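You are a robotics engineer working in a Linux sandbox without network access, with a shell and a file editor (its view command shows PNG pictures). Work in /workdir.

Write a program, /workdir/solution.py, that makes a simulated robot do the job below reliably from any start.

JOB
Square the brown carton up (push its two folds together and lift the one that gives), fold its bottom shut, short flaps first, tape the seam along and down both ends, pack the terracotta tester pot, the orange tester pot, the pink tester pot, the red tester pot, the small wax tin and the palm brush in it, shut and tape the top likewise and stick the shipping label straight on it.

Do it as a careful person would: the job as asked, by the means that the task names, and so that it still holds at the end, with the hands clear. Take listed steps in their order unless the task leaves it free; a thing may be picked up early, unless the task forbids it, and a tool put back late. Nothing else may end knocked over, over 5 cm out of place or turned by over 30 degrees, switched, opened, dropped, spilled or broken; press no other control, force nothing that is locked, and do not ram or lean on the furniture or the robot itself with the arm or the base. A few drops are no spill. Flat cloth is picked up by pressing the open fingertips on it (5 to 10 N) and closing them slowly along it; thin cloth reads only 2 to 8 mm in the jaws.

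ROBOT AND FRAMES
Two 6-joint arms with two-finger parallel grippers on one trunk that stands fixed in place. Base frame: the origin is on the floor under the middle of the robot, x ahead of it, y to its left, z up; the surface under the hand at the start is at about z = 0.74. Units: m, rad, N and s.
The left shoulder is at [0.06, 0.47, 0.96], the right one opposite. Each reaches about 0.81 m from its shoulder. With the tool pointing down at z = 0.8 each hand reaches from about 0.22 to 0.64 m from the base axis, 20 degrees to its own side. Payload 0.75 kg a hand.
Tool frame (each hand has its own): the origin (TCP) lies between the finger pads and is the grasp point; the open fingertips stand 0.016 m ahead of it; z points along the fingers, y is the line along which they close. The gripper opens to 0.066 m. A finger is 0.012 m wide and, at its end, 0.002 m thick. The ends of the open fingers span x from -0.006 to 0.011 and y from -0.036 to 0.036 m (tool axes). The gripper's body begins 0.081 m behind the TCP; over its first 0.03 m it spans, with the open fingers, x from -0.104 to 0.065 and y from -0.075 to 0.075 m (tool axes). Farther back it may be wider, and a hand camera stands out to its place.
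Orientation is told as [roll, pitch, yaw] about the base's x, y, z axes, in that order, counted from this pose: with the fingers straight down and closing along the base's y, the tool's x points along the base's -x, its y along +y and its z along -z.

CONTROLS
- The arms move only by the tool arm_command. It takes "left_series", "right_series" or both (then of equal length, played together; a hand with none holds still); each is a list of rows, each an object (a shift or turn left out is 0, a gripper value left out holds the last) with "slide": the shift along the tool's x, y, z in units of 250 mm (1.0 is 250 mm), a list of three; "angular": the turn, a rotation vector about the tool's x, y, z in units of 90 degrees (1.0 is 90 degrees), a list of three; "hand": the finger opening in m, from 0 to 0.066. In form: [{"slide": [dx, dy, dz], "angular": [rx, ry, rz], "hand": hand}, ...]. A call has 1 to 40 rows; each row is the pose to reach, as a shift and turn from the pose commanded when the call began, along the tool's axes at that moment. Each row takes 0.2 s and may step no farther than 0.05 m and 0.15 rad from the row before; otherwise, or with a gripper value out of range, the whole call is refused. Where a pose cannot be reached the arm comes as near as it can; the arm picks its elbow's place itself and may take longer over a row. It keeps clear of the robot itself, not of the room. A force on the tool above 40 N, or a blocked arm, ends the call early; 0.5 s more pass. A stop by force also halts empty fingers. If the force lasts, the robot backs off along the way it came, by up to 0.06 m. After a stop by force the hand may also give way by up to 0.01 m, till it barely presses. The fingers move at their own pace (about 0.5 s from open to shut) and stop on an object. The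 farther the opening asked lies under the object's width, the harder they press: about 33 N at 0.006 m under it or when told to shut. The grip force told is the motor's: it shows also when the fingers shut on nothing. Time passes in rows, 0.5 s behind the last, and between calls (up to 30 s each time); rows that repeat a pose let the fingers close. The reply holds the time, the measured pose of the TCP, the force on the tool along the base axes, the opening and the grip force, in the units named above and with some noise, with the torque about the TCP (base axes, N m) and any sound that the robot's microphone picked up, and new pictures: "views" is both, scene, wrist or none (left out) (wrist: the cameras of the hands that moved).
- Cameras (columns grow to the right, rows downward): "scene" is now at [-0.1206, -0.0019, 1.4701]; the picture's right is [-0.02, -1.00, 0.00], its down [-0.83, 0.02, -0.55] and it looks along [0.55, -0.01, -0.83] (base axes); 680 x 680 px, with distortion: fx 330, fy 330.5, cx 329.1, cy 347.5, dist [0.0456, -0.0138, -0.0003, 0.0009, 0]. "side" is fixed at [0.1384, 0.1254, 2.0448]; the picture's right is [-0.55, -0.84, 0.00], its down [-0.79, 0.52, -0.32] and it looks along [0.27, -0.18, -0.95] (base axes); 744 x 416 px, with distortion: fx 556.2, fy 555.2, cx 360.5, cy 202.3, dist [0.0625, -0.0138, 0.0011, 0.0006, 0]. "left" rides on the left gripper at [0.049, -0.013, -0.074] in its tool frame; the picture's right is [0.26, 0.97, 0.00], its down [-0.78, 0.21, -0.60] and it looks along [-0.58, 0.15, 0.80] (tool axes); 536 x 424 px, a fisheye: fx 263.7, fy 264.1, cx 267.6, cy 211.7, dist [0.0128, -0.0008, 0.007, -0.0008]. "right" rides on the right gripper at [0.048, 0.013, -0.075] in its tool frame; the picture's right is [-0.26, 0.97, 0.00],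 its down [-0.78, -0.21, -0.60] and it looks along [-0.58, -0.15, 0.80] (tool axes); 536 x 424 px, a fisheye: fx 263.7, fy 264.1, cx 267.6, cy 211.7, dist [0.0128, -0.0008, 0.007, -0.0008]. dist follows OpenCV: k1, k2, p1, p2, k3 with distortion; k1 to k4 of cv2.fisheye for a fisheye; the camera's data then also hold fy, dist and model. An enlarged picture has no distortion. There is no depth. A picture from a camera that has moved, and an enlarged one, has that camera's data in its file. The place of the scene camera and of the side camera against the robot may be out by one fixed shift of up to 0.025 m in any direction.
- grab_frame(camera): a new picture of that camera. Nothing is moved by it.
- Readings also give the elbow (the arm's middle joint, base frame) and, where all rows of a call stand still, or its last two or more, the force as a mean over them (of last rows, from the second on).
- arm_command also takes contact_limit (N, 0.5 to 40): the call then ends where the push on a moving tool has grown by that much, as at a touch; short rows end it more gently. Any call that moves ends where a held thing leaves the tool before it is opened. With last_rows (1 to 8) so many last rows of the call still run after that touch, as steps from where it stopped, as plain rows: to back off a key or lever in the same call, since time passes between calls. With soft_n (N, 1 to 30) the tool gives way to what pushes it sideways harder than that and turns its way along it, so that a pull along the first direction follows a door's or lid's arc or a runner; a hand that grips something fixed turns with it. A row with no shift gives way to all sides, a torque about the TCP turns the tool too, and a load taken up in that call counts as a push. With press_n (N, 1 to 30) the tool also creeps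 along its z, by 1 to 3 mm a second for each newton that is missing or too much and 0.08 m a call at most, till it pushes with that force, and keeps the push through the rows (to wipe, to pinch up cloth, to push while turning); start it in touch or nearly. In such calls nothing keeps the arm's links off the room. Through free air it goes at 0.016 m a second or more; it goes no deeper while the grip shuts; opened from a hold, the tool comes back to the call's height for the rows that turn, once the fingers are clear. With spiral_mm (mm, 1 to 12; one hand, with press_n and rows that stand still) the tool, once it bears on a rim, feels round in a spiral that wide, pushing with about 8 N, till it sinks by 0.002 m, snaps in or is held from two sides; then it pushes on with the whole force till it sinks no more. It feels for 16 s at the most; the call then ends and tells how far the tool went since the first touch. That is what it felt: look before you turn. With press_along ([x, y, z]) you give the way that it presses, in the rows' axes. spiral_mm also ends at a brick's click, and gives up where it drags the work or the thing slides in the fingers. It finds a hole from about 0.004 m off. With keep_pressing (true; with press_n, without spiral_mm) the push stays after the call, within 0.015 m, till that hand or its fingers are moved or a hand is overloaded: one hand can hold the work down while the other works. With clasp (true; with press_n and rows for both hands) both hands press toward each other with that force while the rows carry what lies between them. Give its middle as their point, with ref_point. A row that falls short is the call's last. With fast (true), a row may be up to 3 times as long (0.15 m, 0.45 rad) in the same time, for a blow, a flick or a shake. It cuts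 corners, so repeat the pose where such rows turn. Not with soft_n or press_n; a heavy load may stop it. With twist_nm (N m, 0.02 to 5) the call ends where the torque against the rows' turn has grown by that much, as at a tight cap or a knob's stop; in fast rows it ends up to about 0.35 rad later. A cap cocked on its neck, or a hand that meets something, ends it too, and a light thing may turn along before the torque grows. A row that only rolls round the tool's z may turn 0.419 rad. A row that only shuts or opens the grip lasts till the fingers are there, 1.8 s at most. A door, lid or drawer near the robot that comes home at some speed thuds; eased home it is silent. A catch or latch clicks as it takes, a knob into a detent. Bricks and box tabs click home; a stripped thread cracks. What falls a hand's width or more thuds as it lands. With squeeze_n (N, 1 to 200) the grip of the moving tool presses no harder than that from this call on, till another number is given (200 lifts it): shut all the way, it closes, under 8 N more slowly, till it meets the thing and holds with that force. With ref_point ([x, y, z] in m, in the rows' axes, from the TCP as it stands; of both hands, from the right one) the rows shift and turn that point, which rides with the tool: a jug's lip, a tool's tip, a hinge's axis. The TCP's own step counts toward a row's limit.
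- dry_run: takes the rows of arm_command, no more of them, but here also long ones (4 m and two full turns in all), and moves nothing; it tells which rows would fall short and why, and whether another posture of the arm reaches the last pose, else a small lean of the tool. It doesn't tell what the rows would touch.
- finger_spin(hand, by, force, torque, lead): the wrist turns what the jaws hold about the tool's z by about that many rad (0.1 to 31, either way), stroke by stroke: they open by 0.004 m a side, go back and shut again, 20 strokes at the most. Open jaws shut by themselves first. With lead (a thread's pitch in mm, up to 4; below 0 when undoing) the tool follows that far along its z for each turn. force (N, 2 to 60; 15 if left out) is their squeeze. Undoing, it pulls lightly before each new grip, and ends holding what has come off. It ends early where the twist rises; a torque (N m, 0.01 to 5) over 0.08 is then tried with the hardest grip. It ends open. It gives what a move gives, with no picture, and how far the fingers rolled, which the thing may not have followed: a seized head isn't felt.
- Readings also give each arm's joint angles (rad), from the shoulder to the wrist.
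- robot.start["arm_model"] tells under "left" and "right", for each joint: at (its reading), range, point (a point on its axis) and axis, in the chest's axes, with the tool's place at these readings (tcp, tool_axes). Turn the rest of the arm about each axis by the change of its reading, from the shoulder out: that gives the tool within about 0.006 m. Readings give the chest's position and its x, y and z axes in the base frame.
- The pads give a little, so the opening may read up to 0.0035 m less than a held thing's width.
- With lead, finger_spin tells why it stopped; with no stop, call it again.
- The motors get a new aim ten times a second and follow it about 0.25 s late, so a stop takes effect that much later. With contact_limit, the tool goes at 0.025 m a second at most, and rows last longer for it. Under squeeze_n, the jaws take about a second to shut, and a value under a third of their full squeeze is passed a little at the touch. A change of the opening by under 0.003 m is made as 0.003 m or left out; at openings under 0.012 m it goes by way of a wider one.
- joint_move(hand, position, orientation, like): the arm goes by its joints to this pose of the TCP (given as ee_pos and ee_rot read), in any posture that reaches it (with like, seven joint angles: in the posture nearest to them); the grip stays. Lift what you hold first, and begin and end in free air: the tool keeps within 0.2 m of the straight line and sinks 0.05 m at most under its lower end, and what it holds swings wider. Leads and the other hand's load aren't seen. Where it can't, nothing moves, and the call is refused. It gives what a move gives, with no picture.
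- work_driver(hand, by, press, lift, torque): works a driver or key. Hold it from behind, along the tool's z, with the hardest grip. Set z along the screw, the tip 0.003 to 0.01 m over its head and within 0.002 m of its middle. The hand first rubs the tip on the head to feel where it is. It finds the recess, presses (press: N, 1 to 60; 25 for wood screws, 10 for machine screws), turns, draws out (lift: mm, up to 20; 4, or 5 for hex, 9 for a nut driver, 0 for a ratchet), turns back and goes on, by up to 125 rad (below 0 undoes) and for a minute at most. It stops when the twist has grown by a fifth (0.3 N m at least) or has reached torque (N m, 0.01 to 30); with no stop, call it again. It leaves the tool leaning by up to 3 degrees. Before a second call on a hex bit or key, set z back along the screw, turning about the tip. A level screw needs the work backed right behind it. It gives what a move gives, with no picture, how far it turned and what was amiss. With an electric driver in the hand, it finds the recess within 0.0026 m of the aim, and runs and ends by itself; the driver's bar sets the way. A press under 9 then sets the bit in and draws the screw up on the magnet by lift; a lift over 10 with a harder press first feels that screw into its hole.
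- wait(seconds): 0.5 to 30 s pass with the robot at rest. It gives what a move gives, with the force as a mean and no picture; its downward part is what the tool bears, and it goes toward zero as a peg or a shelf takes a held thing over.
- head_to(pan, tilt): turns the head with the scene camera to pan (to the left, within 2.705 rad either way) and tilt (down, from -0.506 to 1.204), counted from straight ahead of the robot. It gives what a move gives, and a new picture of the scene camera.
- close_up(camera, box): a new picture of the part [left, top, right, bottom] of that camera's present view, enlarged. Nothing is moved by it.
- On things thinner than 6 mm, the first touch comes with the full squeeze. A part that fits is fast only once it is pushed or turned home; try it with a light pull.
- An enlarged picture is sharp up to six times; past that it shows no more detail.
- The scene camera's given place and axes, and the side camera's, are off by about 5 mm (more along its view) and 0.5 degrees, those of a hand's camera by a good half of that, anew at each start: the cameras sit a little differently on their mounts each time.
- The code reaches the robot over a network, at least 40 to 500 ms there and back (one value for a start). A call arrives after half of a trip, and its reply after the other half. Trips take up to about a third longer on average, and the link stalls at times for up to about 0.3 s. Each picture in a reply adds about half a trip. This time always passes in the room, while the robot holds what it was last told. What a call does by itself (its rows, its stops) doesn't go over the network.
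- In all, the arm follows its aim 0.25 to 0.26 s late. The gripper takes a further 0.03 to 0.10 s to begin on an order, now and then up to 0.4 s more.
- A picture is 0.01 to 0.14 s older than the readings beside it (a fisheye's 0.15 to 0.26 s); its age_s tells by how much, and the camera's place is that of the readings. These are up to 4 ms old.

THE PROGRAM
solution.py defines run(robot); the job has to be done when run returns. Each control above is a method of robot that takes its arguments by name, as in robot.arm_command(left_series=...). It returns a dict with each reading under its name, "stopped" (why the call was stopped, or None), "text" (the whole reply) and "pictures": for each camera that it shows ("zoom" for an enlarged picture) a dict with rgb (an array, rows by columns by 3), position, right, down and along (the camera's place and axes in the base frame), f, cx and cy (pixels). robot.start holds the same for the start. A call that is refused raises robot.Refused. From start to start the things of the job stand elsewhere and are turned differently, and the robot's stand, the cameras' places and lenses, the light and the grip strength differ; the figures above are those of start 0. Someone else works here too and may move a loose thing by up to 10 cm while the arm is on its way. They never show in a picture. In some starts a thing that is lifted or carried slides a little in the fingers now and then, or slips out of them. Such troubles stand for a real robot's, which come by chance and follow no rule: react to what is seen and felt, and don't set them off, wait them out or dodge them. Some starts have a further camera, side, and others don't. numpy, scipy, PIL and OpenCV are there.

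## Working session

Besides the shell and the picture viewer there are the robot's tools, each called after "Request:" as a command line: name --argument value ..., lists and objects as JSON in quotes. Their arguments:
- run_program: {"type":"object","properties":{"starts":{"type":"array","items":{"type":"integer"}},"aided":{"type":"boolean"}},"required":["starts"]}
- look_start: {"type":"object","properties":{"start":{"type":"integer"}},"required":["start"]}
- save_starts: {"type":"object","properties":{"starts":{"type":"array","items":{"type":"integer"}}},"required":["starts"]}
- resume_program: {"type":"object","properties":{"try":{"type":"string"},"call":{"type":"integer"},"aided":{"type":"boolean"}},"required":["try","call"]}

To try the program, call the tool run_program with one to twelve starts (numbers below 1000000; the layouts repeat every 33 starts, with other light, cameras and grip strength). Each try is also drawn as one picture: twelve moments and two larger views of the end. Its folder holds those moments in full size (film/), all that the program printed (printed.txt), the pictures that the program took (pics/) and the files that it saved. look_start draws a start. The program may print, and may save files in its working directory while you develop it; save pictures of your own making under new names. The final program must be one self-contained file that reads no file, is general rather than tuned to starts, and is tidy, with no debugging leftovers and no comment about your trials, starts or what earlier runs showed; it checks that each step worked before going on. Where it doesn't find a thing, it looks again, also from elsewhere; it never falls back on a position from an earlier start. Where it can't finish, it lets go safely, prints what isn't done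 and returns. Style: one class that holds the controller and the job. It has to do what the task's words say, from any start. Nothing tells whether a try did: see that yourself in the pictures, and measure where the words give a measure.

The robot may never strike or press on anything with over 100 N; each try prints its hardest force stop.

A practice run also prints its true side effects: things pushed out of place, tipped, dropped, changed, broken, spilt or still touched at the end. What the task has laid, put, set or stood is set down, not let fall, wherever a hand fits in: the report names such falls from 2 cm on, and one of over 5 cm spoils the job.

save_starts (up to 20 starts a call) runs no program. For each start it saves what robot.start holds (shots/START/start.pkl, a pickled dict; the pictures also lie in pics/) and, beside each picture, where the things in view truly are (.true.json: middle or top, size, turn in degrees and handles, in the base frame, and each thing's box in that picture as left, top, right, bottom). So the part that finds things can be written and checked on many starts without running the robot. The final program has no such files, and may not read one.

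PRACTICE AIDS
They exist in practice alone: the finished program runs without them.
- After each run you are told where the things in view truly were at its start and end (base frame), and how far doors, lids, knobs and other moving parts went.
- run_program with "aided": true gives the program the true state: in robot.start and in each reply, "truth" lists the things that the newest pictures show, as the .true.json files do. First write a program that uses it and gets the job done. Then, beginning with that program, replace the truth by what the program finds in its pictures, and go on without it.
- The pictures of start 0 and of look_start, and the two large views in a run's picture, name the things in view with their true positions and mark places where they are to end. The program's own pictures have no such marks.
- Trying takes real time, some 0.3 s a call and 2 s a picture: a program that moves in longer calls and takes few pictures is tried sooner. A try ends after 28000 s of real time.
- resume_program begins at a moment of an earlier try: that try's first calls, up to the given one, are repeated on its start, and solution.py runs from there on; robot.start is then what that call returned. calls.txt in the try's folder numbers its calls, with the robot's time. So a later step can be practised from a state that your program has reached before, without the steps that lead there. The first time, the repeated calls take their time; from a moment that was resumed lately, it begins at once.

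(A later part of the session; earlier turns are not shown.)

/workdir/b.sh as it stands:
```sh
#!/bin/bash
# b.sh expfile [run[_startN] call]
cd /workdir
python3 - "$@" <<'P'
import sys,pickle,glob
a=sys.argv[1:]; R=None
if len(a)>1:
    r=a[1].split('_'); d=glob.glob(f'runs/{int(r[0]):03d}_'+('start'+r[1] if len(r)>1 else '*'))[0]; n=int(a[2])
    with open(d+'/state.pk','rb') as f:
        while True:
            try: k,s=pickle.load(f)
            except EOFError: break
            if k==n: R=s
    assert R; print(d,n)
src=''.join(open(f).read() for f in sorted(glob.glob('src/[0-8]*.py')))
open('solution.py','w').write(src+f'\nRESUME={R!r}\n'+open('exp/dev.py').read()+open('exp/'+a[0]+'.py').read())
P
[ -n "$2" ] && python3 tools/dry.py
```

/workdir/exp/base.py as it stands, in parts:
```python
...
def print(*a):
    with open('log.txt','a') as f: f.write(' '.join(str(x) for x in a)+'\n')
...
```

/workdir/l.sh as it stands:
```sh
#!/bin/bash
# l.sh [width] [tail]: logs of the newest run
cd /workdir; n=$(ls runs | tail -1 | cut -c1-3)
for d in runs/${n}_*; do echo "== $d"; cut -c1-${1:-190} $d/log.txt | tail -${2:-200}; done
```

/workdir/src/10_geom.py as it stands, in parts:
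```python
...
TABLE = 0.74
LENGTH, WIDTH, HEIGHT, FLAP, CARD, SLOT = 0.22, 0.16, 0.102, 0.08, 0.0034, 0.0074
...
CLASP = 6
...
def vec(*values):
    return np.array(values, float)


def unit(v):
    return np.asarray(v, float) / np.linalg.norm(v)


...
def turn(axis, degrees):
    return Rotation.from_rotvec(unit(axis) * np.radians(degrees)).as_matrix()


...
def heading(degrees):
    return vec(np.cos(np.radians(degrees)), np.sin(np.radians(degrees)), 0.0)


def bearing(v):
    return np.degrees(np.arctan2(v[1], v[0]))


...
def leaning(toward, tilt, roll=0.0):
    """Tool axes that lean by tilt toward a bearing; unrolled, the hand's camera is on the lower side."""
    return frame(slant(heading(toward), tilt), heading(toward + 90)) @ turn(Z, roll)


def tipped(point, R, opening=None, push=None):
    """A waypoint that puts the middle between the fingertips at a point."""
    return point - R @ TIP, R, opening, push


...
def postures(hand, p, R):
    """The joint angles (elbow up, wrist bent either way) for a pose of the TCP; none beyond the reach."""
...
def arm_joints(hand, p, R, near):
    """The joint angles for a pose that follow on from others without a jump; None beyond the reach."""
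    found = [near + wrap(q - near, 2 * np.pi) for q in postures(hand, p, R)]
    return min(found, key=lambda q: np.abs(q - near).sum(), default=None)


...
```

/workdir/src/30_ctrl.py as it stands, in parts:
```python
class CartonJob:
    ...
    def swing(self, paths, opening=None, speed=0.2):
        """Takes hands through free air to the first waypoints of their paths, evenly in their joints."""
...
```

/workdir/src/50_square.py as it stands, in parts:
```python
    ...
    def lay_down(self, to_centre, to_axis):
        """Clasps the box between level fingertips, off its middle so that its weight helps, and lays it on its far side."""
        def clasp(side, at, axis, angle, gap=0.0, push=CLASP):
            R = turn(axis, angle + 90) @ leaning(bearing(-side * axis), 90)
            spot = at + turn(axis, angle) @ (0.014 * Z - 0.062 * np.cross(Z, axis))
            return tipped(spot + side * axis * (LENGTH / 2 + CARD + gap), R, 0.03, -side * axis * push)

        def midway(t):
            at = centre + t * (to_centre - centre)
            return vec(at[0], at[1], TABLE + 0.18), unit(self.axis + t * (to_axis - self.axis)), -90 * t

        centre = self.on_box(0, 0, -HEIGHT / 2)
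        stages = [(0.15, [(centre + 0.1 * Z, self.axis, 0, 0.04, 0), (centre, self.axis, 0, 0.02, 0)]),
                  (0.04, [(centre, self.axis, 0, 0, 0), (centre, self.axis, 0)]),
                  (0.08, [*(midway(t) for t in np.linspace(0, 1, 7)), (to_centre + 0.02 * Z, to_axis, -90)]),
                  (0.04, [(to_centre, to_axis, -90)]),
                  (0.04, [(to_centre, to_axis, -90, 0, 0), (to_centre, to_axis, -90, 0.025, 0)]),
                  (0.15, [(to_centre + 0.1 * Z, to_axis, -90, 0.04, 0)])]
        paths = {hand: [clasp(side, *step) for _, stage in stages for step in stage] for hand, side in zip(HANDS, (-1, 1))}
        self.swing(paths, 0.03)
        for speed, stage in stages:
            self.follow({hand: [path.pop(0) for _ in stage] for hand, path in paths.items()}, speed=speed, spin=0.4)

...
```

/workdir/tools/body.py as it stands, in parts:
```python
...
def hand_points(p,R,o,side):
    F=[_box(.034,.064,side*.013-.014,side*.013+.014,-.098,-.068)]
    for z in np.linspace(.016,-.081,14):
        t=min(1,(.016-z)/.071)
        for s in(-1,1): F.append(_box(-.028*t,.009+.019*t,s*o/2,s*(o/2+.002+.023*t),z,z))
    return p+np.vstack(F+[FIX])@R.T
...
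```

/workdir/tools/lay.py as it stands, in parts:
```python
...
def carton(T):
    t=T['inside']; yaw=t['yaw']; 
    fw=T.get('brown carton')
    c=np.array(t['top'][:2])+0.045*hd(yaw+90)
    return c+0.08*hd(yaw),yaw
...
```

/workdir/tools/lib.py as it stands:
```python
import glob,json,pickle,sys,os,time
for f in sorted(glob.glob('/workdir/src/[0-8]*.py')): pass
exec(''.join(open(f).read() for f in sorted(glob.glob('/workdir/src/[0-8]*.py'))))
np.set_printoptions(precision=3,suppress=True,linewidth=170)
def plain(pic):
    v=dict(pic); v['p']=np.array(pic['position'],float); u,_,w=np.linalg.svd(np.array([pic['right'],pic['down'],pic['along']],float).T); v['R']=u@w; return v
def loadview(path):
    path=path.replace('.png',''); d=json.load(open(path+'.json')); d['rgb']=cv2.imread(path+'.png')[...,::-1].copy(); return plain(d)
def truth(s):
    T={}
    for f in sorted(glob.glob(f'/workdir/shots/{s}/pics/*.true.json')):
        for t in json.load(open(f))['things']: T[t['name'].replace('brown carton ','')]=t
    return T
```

```bash
cd /workdir && cat > tmp/q.py <<'E'
import sys; sys.path.insert(0,'tools')
from lib import *
def clasp(side, at, axis, angle, gap=0.0,r0=90,lean=0):
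    R = turn(axis, angle + r0) @ leaning(bearing(-side * axis), 90-lean)
    spot = at + turn(axis, angle) @ (0.014 * Z - 0.062 * np.cross(Z, axis))
    return tipped(spot + side * axis * (LENGTH / 2 + CARD + gap), R)
c=vec(.397,-.183,.871); A=heading(-60); tc,T=vec(.47,-.13,.8234),heading(-73)
def midway(t):
    at = c + t * (tc - c)
    return vec(at[0], at[1], TABLE + 0.18), unit(A + t * (T - A)), -90 * t
S=[(c+.1*Z,A,0,.04),(c,A,0,.02),(c,A,0),*(midway(t) for t in np.linspace(0,1,4)),(tc,T,-90),(tc,T,-90,.025),(tc+.1*Z,T,-90,.04)]
for r0 in (90,0):
  P=[clasp(1,*s,r0=r0) for s in S]
  for q in postures('right',*P[0][:2]):
    Q=[q]
    for p in P[1:]: Q.append(arm_joints('right',*p[:2],Q[-1]))
    print(r0,np.round(np.array(Q).T[2:],2))
E
python3 tmp/q.py
```

```text
90 [[1.56 1.6  1.66 1.68 1.62 1.47 1.27 1.24 1.2  1.19]
 [1.13 1.06 1.08 1.12 1.25 1.37 1.46 1.42 1.4  1.43]
 [2.09 1.96 1.92 1.97 1.93 1.86 1.78 1.76 1.8  1.85]
 [2.38 2.17 2.15 2.24 2.9  3.56 4.21 4.04 4.05 4.25]]
90 [[ 1.56  1.6   1.66  1.68  1.62  1.47  1.27  1.24  1.2   1.19]
 [-2.01 -2.08 -2.06 -2.03 -1.9  -1.78 -1.69 -1.72 -1.74 -1.71]
 [-2.09 -1.96 -1.92 -1.97 -1.93 -1.86 -1.78 -1.76 -1.8  -1.85]
 [-0.76 -0.98 -0.99 -0.9  -0.24  0.42  1.07  0.9   0.91  1.1 ]]
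0 [[ 1.55  1.58  1.64  1.67  1.59  1.44  1.24  1.21  1.16  1.16]
 [ 1.15  1.07  1.09  1.13  1.26  1.37  1.46  1.42  1.4   1.43]
 [ 2.09  1.96  1.93  1.97  1.93  1.86  1.78  1.76  1.8   1.85]
 [-2.31 -2.53 -2.55 -2.45 -1.8  -1.14 -0.5  -0.67 -0.65 -0.46]]
0 [[ 1.55  1.58  1.64  1.67  1.59  1.44  1.24  1.21  1.16  1.16]
 [-1.99 -2.07 -2.05 -2.01 -1.89 -1.77 -1.68 -1.72 -1.74 -1.71]
 [-2.09 -1.96 -1.93 -1.97 -1.93 -1.86 -1.78 -1.76 -1.8  -1.85]
 [ 0.84  0.62  0.6   0.69  1.35  2.01  2.64  2.48  2.49  2.68]]
```

```bash
cd /workdir && python3 - <<'E'
f='src/50_square.py'; s=open(f).read()
s=s.replace('''        def clasp(side, at, axis, angle, gap=0.0, push=CLASP):
            R = turn(axis, angle + 90) @ leaning(bearing(-side * axis), 90)
            spot = at + turn(axis, angle) @ (0.014 * Z - 0.062 * np.cross(Z, axis))
            return tipped(spot + side * axis * (LENGTH / 2 + CARD + gap), R, 0.03, -side * axis * push)''','''        def clasp(side, at, axis, angle, gap=0.0, push=CLASP, tilt=88):
            R = turn(axis, angle) @ leaning(bearing(-side * axis), tilt)
            spot = at + turn(axis, angle) @ (0.008 * Z - 0.057 * np.cross(Z, axis))
            return tipped(spot + side * axis * (LENGTH / 2 + CARD + gap), R, 0.024, -side * axis * push)''')
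s=s.replace('[(centre + 0.1 * Z, self.axis, 0, 0.04, 0), (centre','[(centre + 0.1 * Z, self.axis, 0, 0.04, 0, 70), (centre').replace('self.swing(paths, 0.03)','self.swing(paths, 0.024)')
open(f,'w').write(s)
E
./b.sh e47 64 180; grep posture tmp/dry/log.txt
```

```text
runs/064_start22 180
DRY t=38 ok
posture left 16 0.17 [-1.282  0.296  1.888 -0.722 -0.334  0.613]
posture right 16 0.12 [-0.104  0.513  1.525  0.942  1.915 -2.265]
posture left 1 0.23 [-0.205 -0.354  2.134  0.     1.362 -0.205]
posture right 1 0.25 [-0.223 -0.422  2.188  0.     1.375 -0.223]
```

Request:
resume_program --try "064_start22" --call 180 --aided true

```text
start 22: the program ran to its end; ended at 457 s after 21 calls; force stops 0; side effects: none; picture: runs/069_start22/film.png
truly, at the start (base frame, m): brown carton middle [0.48, -0.005, 0.742], turned -90.0 degrees; terracotta tester pot middle [0.656, 0.117, 0.766], turned 44.0 degrees; brown carton inside top [0.435, -0.005, 0.823], turned -90.0 degrees; orange tester pot middle [0.316, 0.181, 0.766], turned 121.0 degrees; pink tester pot middle [0.449, 0.139, 0.766], turned -119.0 degrees; red tester pot middle [0.467, 0.268, 0.766], turned -69.0 degrees; small wax tin middle [0.548, 0.328, 0.754], turned -126.0 degrees; palm brush middle [0.35, 0.31, 0.771], turned 65.0 degrees; shipping label middle [0.64, 0.225, 0.815], turned -90.0 degrees; brown carton left bottom flap middle [0.393, 0.025, 0.748], turned to 0.0 degrees (shut 90.0, open 0.0); brown carton front bottom flap middle [0.389, -0.005, 0.742], turned to 0.0 degrees (shut 90.0, open 0.0); brown carton left wall middle [0.48, 0.025, 0.748], turned to 2.0 degrees (shut 90.0, open 0.0); brown carton back bottom flap middle [0.389, -0.165, 0.751], turned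 to 0.0 degrees (shut 90.0, open 0.0); brown carton back wall middle [0.48, -0.165, 0.751], turned to 178.0 degrees (shut 90.0, open 0.0); brown carton left top flap middle [0.567, 0.025, 0.748], turned to 0.0 degrees (shut 90.0, open 0.0); brown carton front top flap middle [0.571, -0.005, 0.742], turned to 0.0 degrees (shut 90.0, open 0.0)
truly, at the end (base frame, m): brown carton middle [0.453, -0.132, 0.905], turned -73.0 degrees; terracotta tester pot middle [0.656, 0.117, 0.766], turned 44.0 degrees; brown carton inside top [0.496, -0.119, 0.824], turned -73.0 degrees; orange tester pot middle [0.316, 0.181, 0.766], turned 121.0 degrees; pink tester pot middle [0.449, 0.139, 0.766], turned -119.0 degrees; red tester pot middle [0.467, 0.268, 0.766], turned -69.0 degrees; small wax tin middle [0.548, 0.328, 0.754], turned -126.0 degrees; palm brush middle [0.35, 0.31, 0.771], turned 65.0 degrees; shipping label middle [0.64, 0.225, 0.815], turned -90.0 degrees; spindle middle [0.415, -0.665, 0.808], turned -90.0 degrees; spindle middle [0.415, -0.725, 0.808], turned -90.0 degrees; brown carton right top flap middle [0.402, -0.266, 0.824], turned to 0.0 degrees (shut 90.0, open 0.0); red tape gun middle [0.518, -0.418, 0.769], turned 10.0 degrees; brown carton front top flap middle [0.366, -0.158, 0.905], turned to 0.5 degrees (shut 90.0, open 0.0); brown carton right wall middle [0.486, -0.241, 0.824], turned to 88.8 degrees (shut 90.0, open 0.0); cracked spindle middle [0.57, -0.753, 0.818], turned -90.0 degrees
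truly, parts that move: brown carton left bottom flap turns from 90 (shut) to 0 (open) degrees: 0 at the start, 0 to 90 on the way, 89.9 at the end; brown carton front bottom flap turns from 90 (shut) to 0 (open) degrees: 0 at the start, 0 to 90.2 on the way, 90.2 at the end; brown carton left wall turns from 90 (shut) to 0 (open) degrees: 2 at the start, 2 to 88.8 on the way, 88.8 at the end; brown carton back bottom flap turns from 90 (shut) to 0 (open) degrees: 0 at the start, 0 to 90.3 on the way, 90.2 at the end; brown carton back wall turns from 90 (shut) to 0 (open) degrees: 178 at the start, 91.2 to 178 on the way, 91.2 at the end; brown carton left top flap turns from 90 (shut) to 0 (open) degrees: 0 at the start, 0 to 0 on the way, -0 at the end; brown carton front top flap turns from 90 (shut) to 0 (open) degrees: 0 at the start, 0 to 0.5 on the way, 0.5 at the end; brown carton right wall turns from 90 (shut) to 0 (open) degrees: 88.8 at the start, 88.8 to 88.8 on the way, 88.8 at the end
```

```bash
cd /workdir && ./l.sh 150 70 | grep -v '^post' | tail -50; python3 tools/m.py last -k zoom -c 4 -s 400
```

```text
== runs/069_start22
#181 t=419 l tip=[ 0.269 -0.078  0.98 ] d=[-2  0  1] dR=[0 0 0] F=[-1  6  1] o=24.4 g=0
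#182 joints l by 0.01 in 0.9s [-1 -1  2] [-0.2 -0.1  0.1] 
#183 t=426 r tip=[ 0.424 -0.343  0.979] d=[0 1 0] dR=[0 0 0] F=[-8  0  0] o=23.8 g=0
#184 joints r by 0.01 in 0.9s [0 1 0] [ 0.2  0.2 -0.3] 
#185 t=428 l tip=[ 0.281 -0.097  0.88 ] d=[ 0 -2  1] dR=[0 0 0] F=[-3  5  4] o=24.4 g=0
#185 t=428 r tip=[ 0.413 -0.326  0.877] d=[-1  1 -2] dR=[0 0 0] F=[-8 -1  3] o=23.8 g=0
  @186 brown carton [0.326, -0.223, 0.871] y-60.0 t90 | Fb=90 Lb=90 Lt=-0 Lw=89 Rb=90 Rt=0 Rw=89
#187 t=431 l tip=[ 0.29  -0.115  0.88 ] d=[-1 -2  1] dR=[0 0 0] F=[-6 14  3] o=24.6 g=0
#187 t=431 r tip=[ 0.406 -0.307  0.877] d=[ 2  2 -2] dR=[ 0  0 -1] F=[13 -7 -7] o=23.8 g=1
  @188 brown carton [0.327, -0.224, 0.872] y-59.0 t90 | Fb=90 Lb=90 Lt=-0 Lw=89 Rb=90 Rt=0 Rw=89
#189 t=438 l tip=[ 0.446 -0.018  0.9  ] d=[ 2  1 -1] dR=[0 1 1] F=[-8 13  5] o=24.4 g=0
#189 t=438 r tip=[ 0.509 -0.233  0.899] d=[-2  3 -1] dR=[0 0 0] F=[-8 -8  3] o=23.8 g=0
  @190 brown carton [0.479, -0.124, 0.929] y-71.0 t166 | Fb=90 Lb=90 Lt=-0 Lw=89 Rb=90 Rt=0 Rw=89
#191 t=440 l tip=[ 0.449 -0.018  0.883] d=[5 1 3] dR=[-1  0  1] F=[-8 14  6] o=24.4 g=0
#191 t=440 r tip=[ 0.511 -0.233  0.884] d=[0 3 4] dR=[0 0 0] F=[-8 -9  8] o=23.2 g=0
  @192 brown carton [0.481, -0.124, 0.914] y-72.0 t166 | Fb=90 Lb=90 Lt=-0 Lw=89 Rb=90 Rt=0 Rw=89
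#193 t=442 l tip=[0.437 0.004 0.88 ] d=[ 0 -1 -1] dR=[0 0 0] F=[ 6 -5 -6] o=24.4 g=0
#193 t=442 r tip=[ 0.518 -0.26   0.879] d=[ 0  0 -1] dR=[0 0 0] F=[-12   0   5] o=23.8 g=0
  @194 brown carton [0.453, -0.132, 0.905] y-73.0 t180 | Fb=90 Lb=90 Lt=-0 Lw=89 Rb=90 Rt=0 Rw=89
#195 t=444 l tip=[0.434 0.019 0.982] d=[2 0 1] dR=[0 0 0] F=[ 5 -6 -4] o=24.4 g=0
#195 t=444 r tip=[ 0.522 -0.276  0.978] d=[-1 -2 -2] dR=[0 0 0] F=[-2  0 -4] o=23.8 g=0
  @196 brown carton [0.453, -0.132, 0.905] y-73.0 t180 | Fb=90 Lb=90 Lt=-0 Lw=89 Rb=90 Rt=0 Rw=89
#197 t=451 l tip=[0.296 0.419 0.986] d=[ 0 -1  2] dR=[0 0 0] F=[ 5 -3  2] o=66.0 g=0
#198 joints l by 0.01 in 0.8s [-1  0  0] [-0.1  0.4 -0.1] 
#199 t=456 r tip=[ 0.277 -0.521  0.985] d=[ 1 -1  1] dR=[0 0 0] F=[ 6 -1  3] o=65.7 g=0
#200 joints r by 0.01 in 0.9s [ 0 -2  1] [-0.1 -0.2 -0.3] 
  @201 brown carton [0.453, -0.132, 0.905] y-73.0 t180 | red tape gun [0.518, -0.418, 0.769] y10.0 t0 | Ft=0 Rt=0 Rw=89
     brown carton [0.453, -0.132, 0.905]   
     inside [0.496, -0.119, 0.824]   
     right top flap [0.402, -0.266, 0.824] [0.441, -0.254, 0.824] [0.01, -0.02, -1.0] 0.0
     front top flap [0.366, -0.158, 0.905] [0.405, -0.147, 0.905] [0.29, -0.96, 0.0] 0.5
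     right wall [0.486, -0.241, 0.824] [0.485, -0.237, 0.904] [0.96, 0.29, 0.0] 88.8
runs/069_start22 8
```

View /workdir/tmp/m.png

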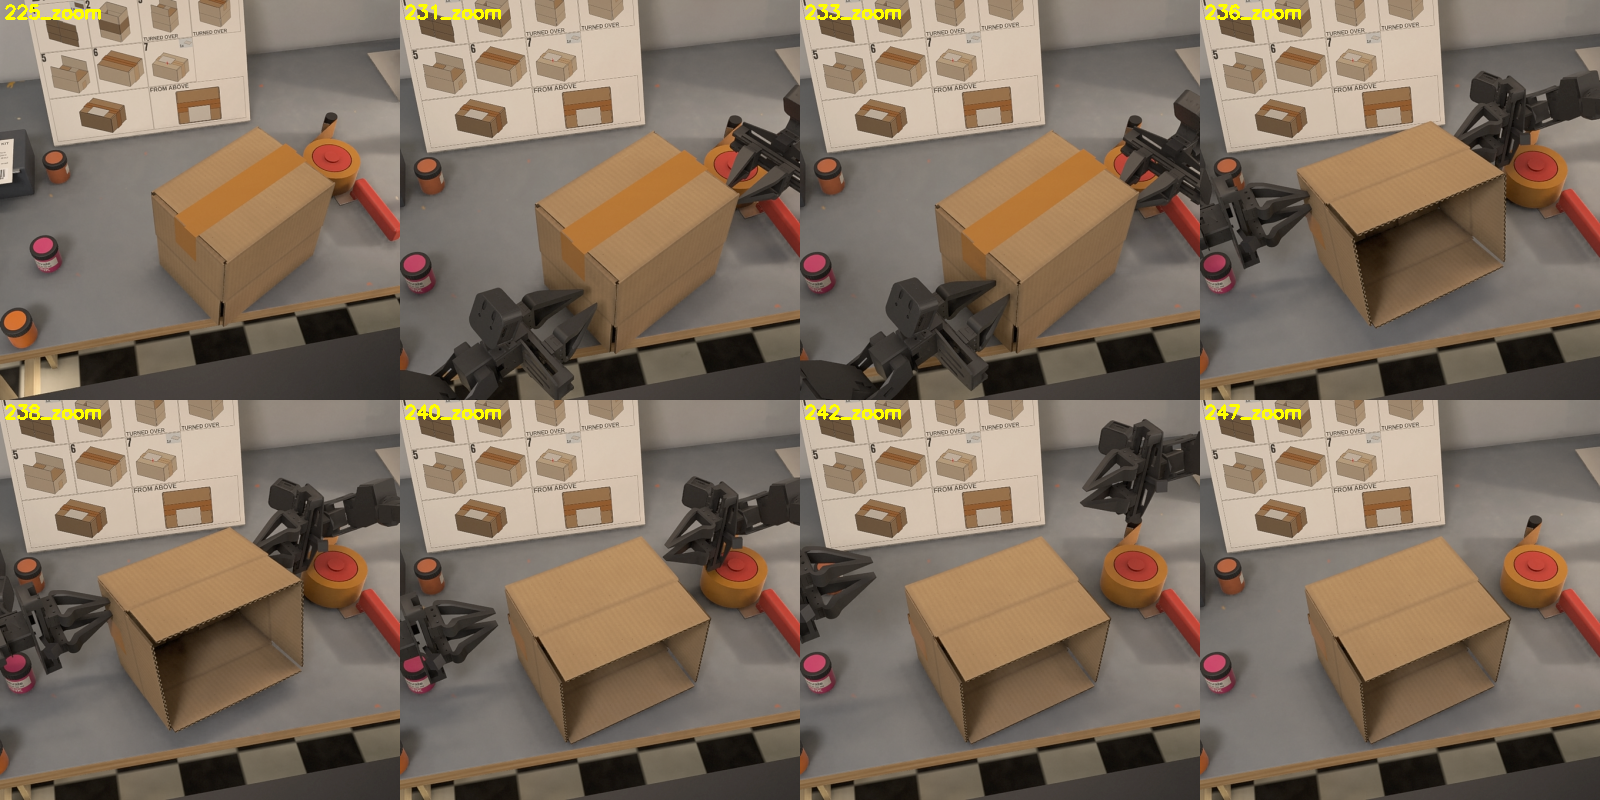

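```bash
cd /workdir && python3 - <<'E'
f='src/50_square.py'; s=open(f).read()
s=s.replace("unit(self.axis + t * (to_axis - self.axis)), -90 * t\n\n        centre = self.on_box","unit(self.axis + t * (to_axis - self.axis)), -75 * t\n\n        centre = self.on_box")
s=s.replace("(to_centre + 0.02 * Z, to_axis, -90)]),\n                  (0.04, [(to_centre, to_axis, -90)]),\n                  (0.04, [(to_centre, to_axis, -90, 0, 0)","(to_centre + 0.03 * Z, to_axis, -75)]),\n                  (0.04, [(to_centre, to_axis, -85)]),\n                  (0.04, [(to_centre, to_axis, -90, 0, 0)")
open(f,'w').write(s)
E
cat tools/lay.py | head -40; cat tools/body.py | head -40
```

```text
import json,numpy as np,glob,cv2
def load(s):
    T={}
    for f in sorted(glob.glob(f'shots/{s}/pics/*.true.json')):
        for t in json.load(open(f))['things']: T[t['name'].replace('brown carton ','')]=t
    return T
def hd(a): return np.array([np.cos(np.radians(a)),np.sin(np.radians(a))])
def carton(T):
    t=T['inside']; yaw=t['yaw']; 
    fw=T.get('brown carton')
    c=np.array(t['top'][:2])+0.045*hd(yaw+90)
    return c+0.08*hd(yaw),yaw
if __name__=='__main__':
    ims=[]
    for s in range(23):
        T=load(s); im=np.full((230,400,3),255,np.uint8)
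        P=lambda p:(int((0.45-p[1])*320),int((0.85-p[0])*320))
        def rect(c,yaw,a,b,col):
            u,v=hd(yaw),hd(yaw+90); cv2.polylines(im,[np.array([P(c+u*a*i+v*b*j) for i,j in((1,1),(1,-1),(-1,-1),(-1,1))])],True,col,1,cv2.LINE_AA)
        cv2.line(im,P((0.23,0.45)),P((0.23,-0.8)),(180,180,180)); cv2.line(im,P((0.15,0)),P((0.85,0)),(210,210,210))
        c,yaw=carton(T); rect(c,yaw,0.19,0.13,(0,90,160)); rect(c,yaw,0.19,0.05,(0,90,160)); cv2.circle(im,P(c-0.19*hd(yaw)),3,(0,0,0),-1)
        for n,t in T.items():
            if 'pot' in n or n in('palm brush','small wax tin'): cv2.circle(im,P(t['centre']),int(t['size'][0]*160),(200,0,0),1,cv2.LINE_AA)
            if n=='label feeder': rect(np.array(t['centre'][:2]),t['yaw'],0.06,0.06,(0,120,0))
            if n=='shipping label': rect(np.array(t['centre'][:2]),t['yaw'],0.038,0.057,(0,200,0))
            if n=='red tape gun':
                u,v=hd(t['yaw']),hd(t['yaw']+90); r=np.array(t['centre'][:2])+0.0355*u+0.01*v
                cv2.circle(im,P(r),17,(0,0,220),1); cv2.line(im,P(r-0.062*u-0.021*v),P(r-0.187*u-0.021*v),(0,0,220),4); cv2.circle(im,P(r+0.104*u-0.06*v),4,(0,0,220),-1)
        cv2.putText(im,f'{s} yaw {yaw:.0f}',(4,16),0,0.5,(0,0,0),1); cv2.rectangle(im,(0,0),(399,229),(0,0,0)); ims.append(im)
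    ims.append(ims[0]*0+255)
    cv2.imwrite('tmp/m.png',np.vstack([np.hstack(ims[i:i+4]) for i in range(0,24,4)]))
    T=load(11)
    for n,t in T.items():
        if 'flap' in n or 'wall' in n or n=='brown carton': print(n,{k:v for k,v in t.items() if k not in('name','box')})
import numpy as np
from scipy.spatial import cKDTree
def _box(x0,x1,y0,y1,z0,z1,s=.008):
    g=np.stack(np.meshgrid(*[np.linspace(a,b,max(2,int(abs(b-a)/s)+1)) for a,b in((x0,x1),(y0,y1),(z0,z1))]),-1).reshape(-1,3); return g
FIX=np.vstack([_box(-.022,.022,-.074,.074,-.106,-.081),_box(-.113,-.06,-.021,.021,-.145,-.10),_box(-.06,-.03,-.015,.015,-.135,-.11),_box(-.03,.03,-.03,.03,-.23,-.106)])
def hand_points(p,R,o,side):
    F=[_box(.034,.064,side*.013-.014,side*.013+.014,-.098,-.068)]
    for z in np.linspace(.016,-.081,14):
        t=min(1,(.016-z)/.071)
        for s in(-1,1): F.append(_box(-.028*t,.009+.019*t,s*o/2,s*(o/2+.002+.023*t),z,z))
    return p+np.vstack(F+[FIX])@R.T
def gap(A,B): return cKDTree(A).query(B)[0].min()
```

```bash
cd /workdir && python3 tools/lay.py >/dev/null; cp tmp/m.png tmp/lay.png; python3 - <<'E'
import cv2,numpy as np
ims=[cv2.resize(cv2.imread(f'/workdir/shots/{s}/pics/000_scene.png')[60:540,0:680],(400,282),interpolation=cv2.INTER_AREA) for s in range(23)]
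for s,im in enumerate(ims): cv2.putText(im,str(s),(4,20),0,.7,(0,255,255),2)
ims.append(ims[0]*0)
cv2.imwrite('/workdir/tmp/m.png',np.vstack([np.hstack(ims[i:i+4]) for i in range(0,24,4)]))
E
```

```text
(no output)
```

View /workdir/tmp/lay.png

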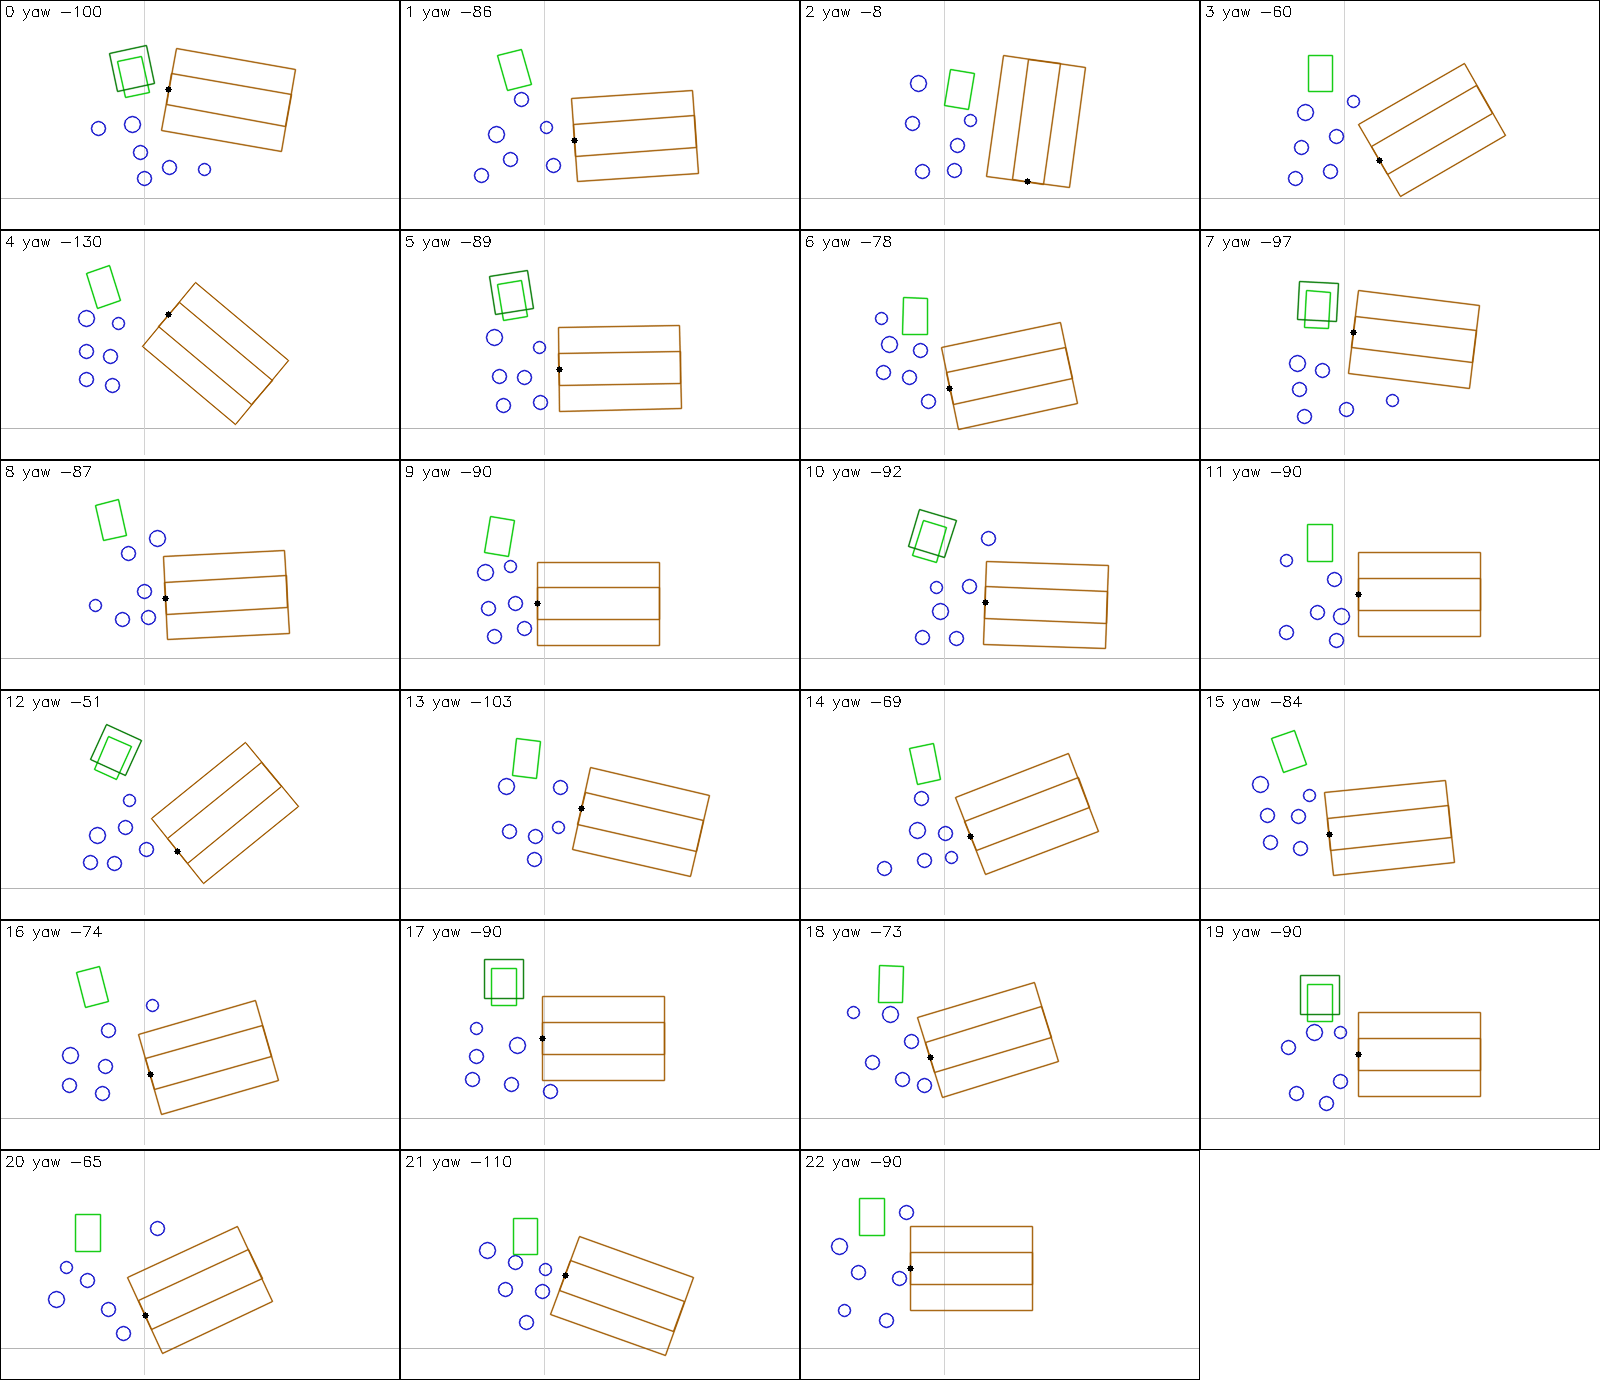

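View /workdir/tmp/m.png

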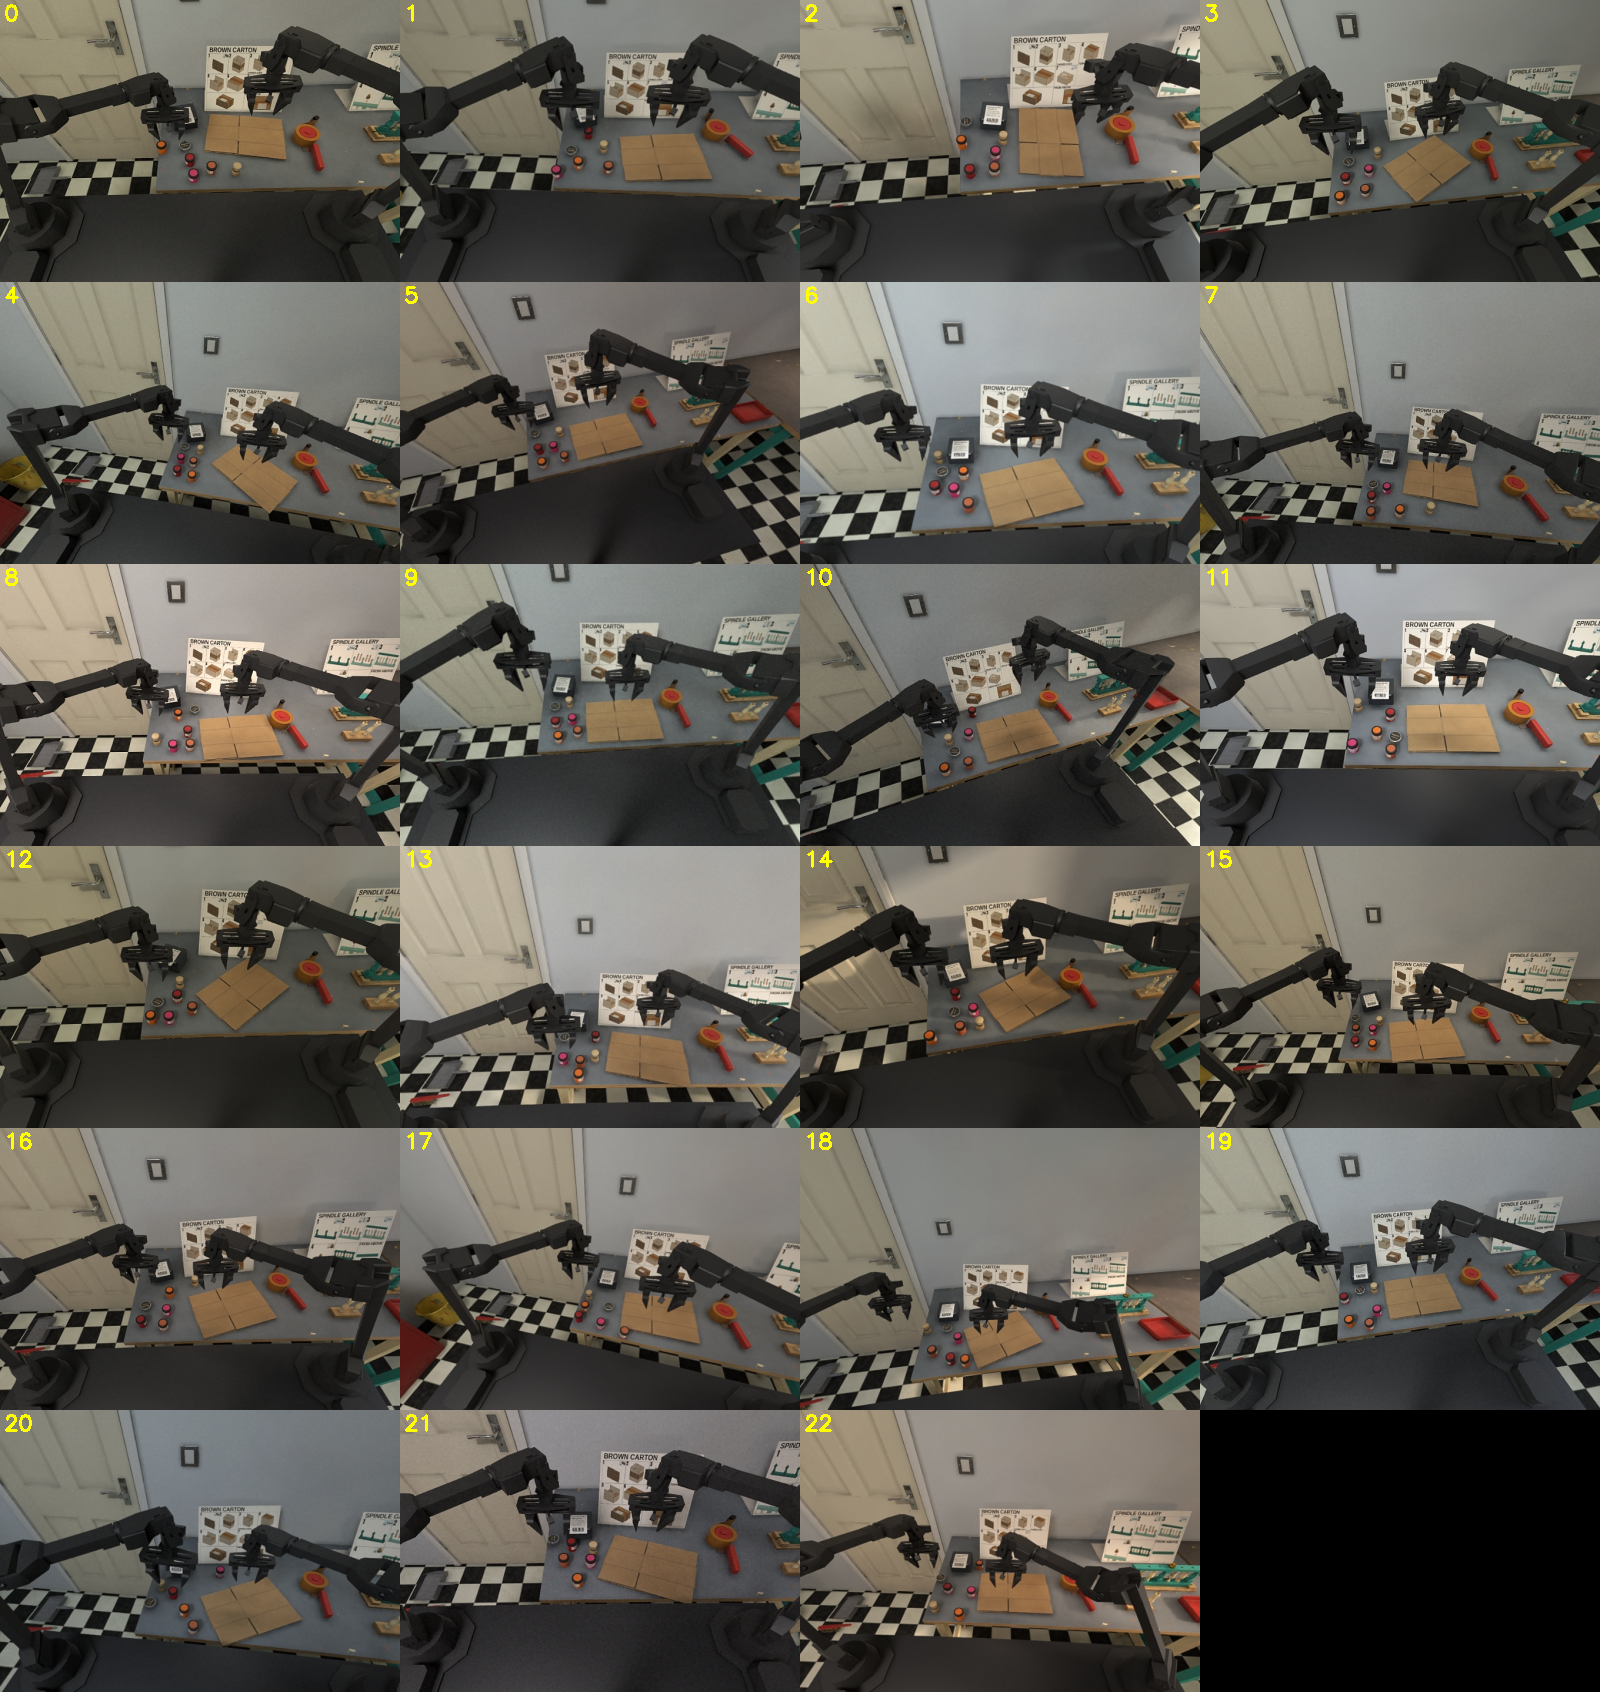

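```bash
cd /workdir
cat > tmp/q.py <<'E'
import sys; sys.path.insert(0,'tools')
from lib import *
import body
def clear(a,c,psi,t,h,r):
    R=leaning(psi,t); p=vec(a,c,.747+h-.008+.004)-R@vec(.0045,0,.008)
    P=body.hand_points(p,R,2*r+.008,1); dz=np.maximum(P[:,2]-.924,0)
    da,dc=.11-np.abs(P[:,0]),.08-np.abs(P[:,1]); d=np.minimum(da,dc)
    return min(np.where(dz>0,np.hypot(dz,np.maximum(d,0)),d).min(),.11-abs(a)-r,.08-abs(c)-r)
for h,r in ((.052,.0225),(.028,.027),(.062,.02)):
  for a in (0,.055,.062,.07):
    best=max((round(clear(a,c,psi,t,h,r),4),c,psi,t) for c in (.032,.036,.04,.044) for psi in range(30,100,6) for t in range(18,38,3))
    print(h,a,best)
for psi in (66,72,78,90): print(psi,max((round(clear(a,c,psi,t,.052,.0225),4),c,a,t) for c in (.032,.036,.04,.044) for a in (0,.01) for t in range(18,38,3)))
E
python3 tmp/q.py
```

```text
0.052 0 (np.float64(0.0139), 0.04, 90, 30)
0.052 0.055 (np.float64(0.011), 0.032, 48, 27)
0.052 0.062 (np.float64(0.01), 0.04, 48, 33)
0.052 0.07 (np.float64(0.0067), 0.036, 42, 36)
0.028 0 (np.float64(0.0016), 0.04, 48, 33)
0.028 0.055 (np.float64(0.0044), 0.032, 36, 36)
0.028 0.062 (np.float64(0.0044), 0.032, 36, 36)
0.028 0.07 (np.float64(0.004), 0.032, 36, 36)
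0.062 0 (np.float64(0.0193), 0.04, 84, 27)
0.062 0.055 (np.float64(0.011), 0.032, 48, 27)
0.062 0.062 (np.float64(0.0102), 0.04, 48, 36)
0.062 0.07 (np.float64(0.0067), 0.036, 42, 36)
66 (np.float64(0.0123), 0.032, 0.01, 27)
72 (np.float64(0.0117), 0.032, 0.01, 27)
78 (np.float64(0.0124), 0.044, 0.01, 30)
90 (np.float64(0.0139), 0.04, 0.01, 30)
```

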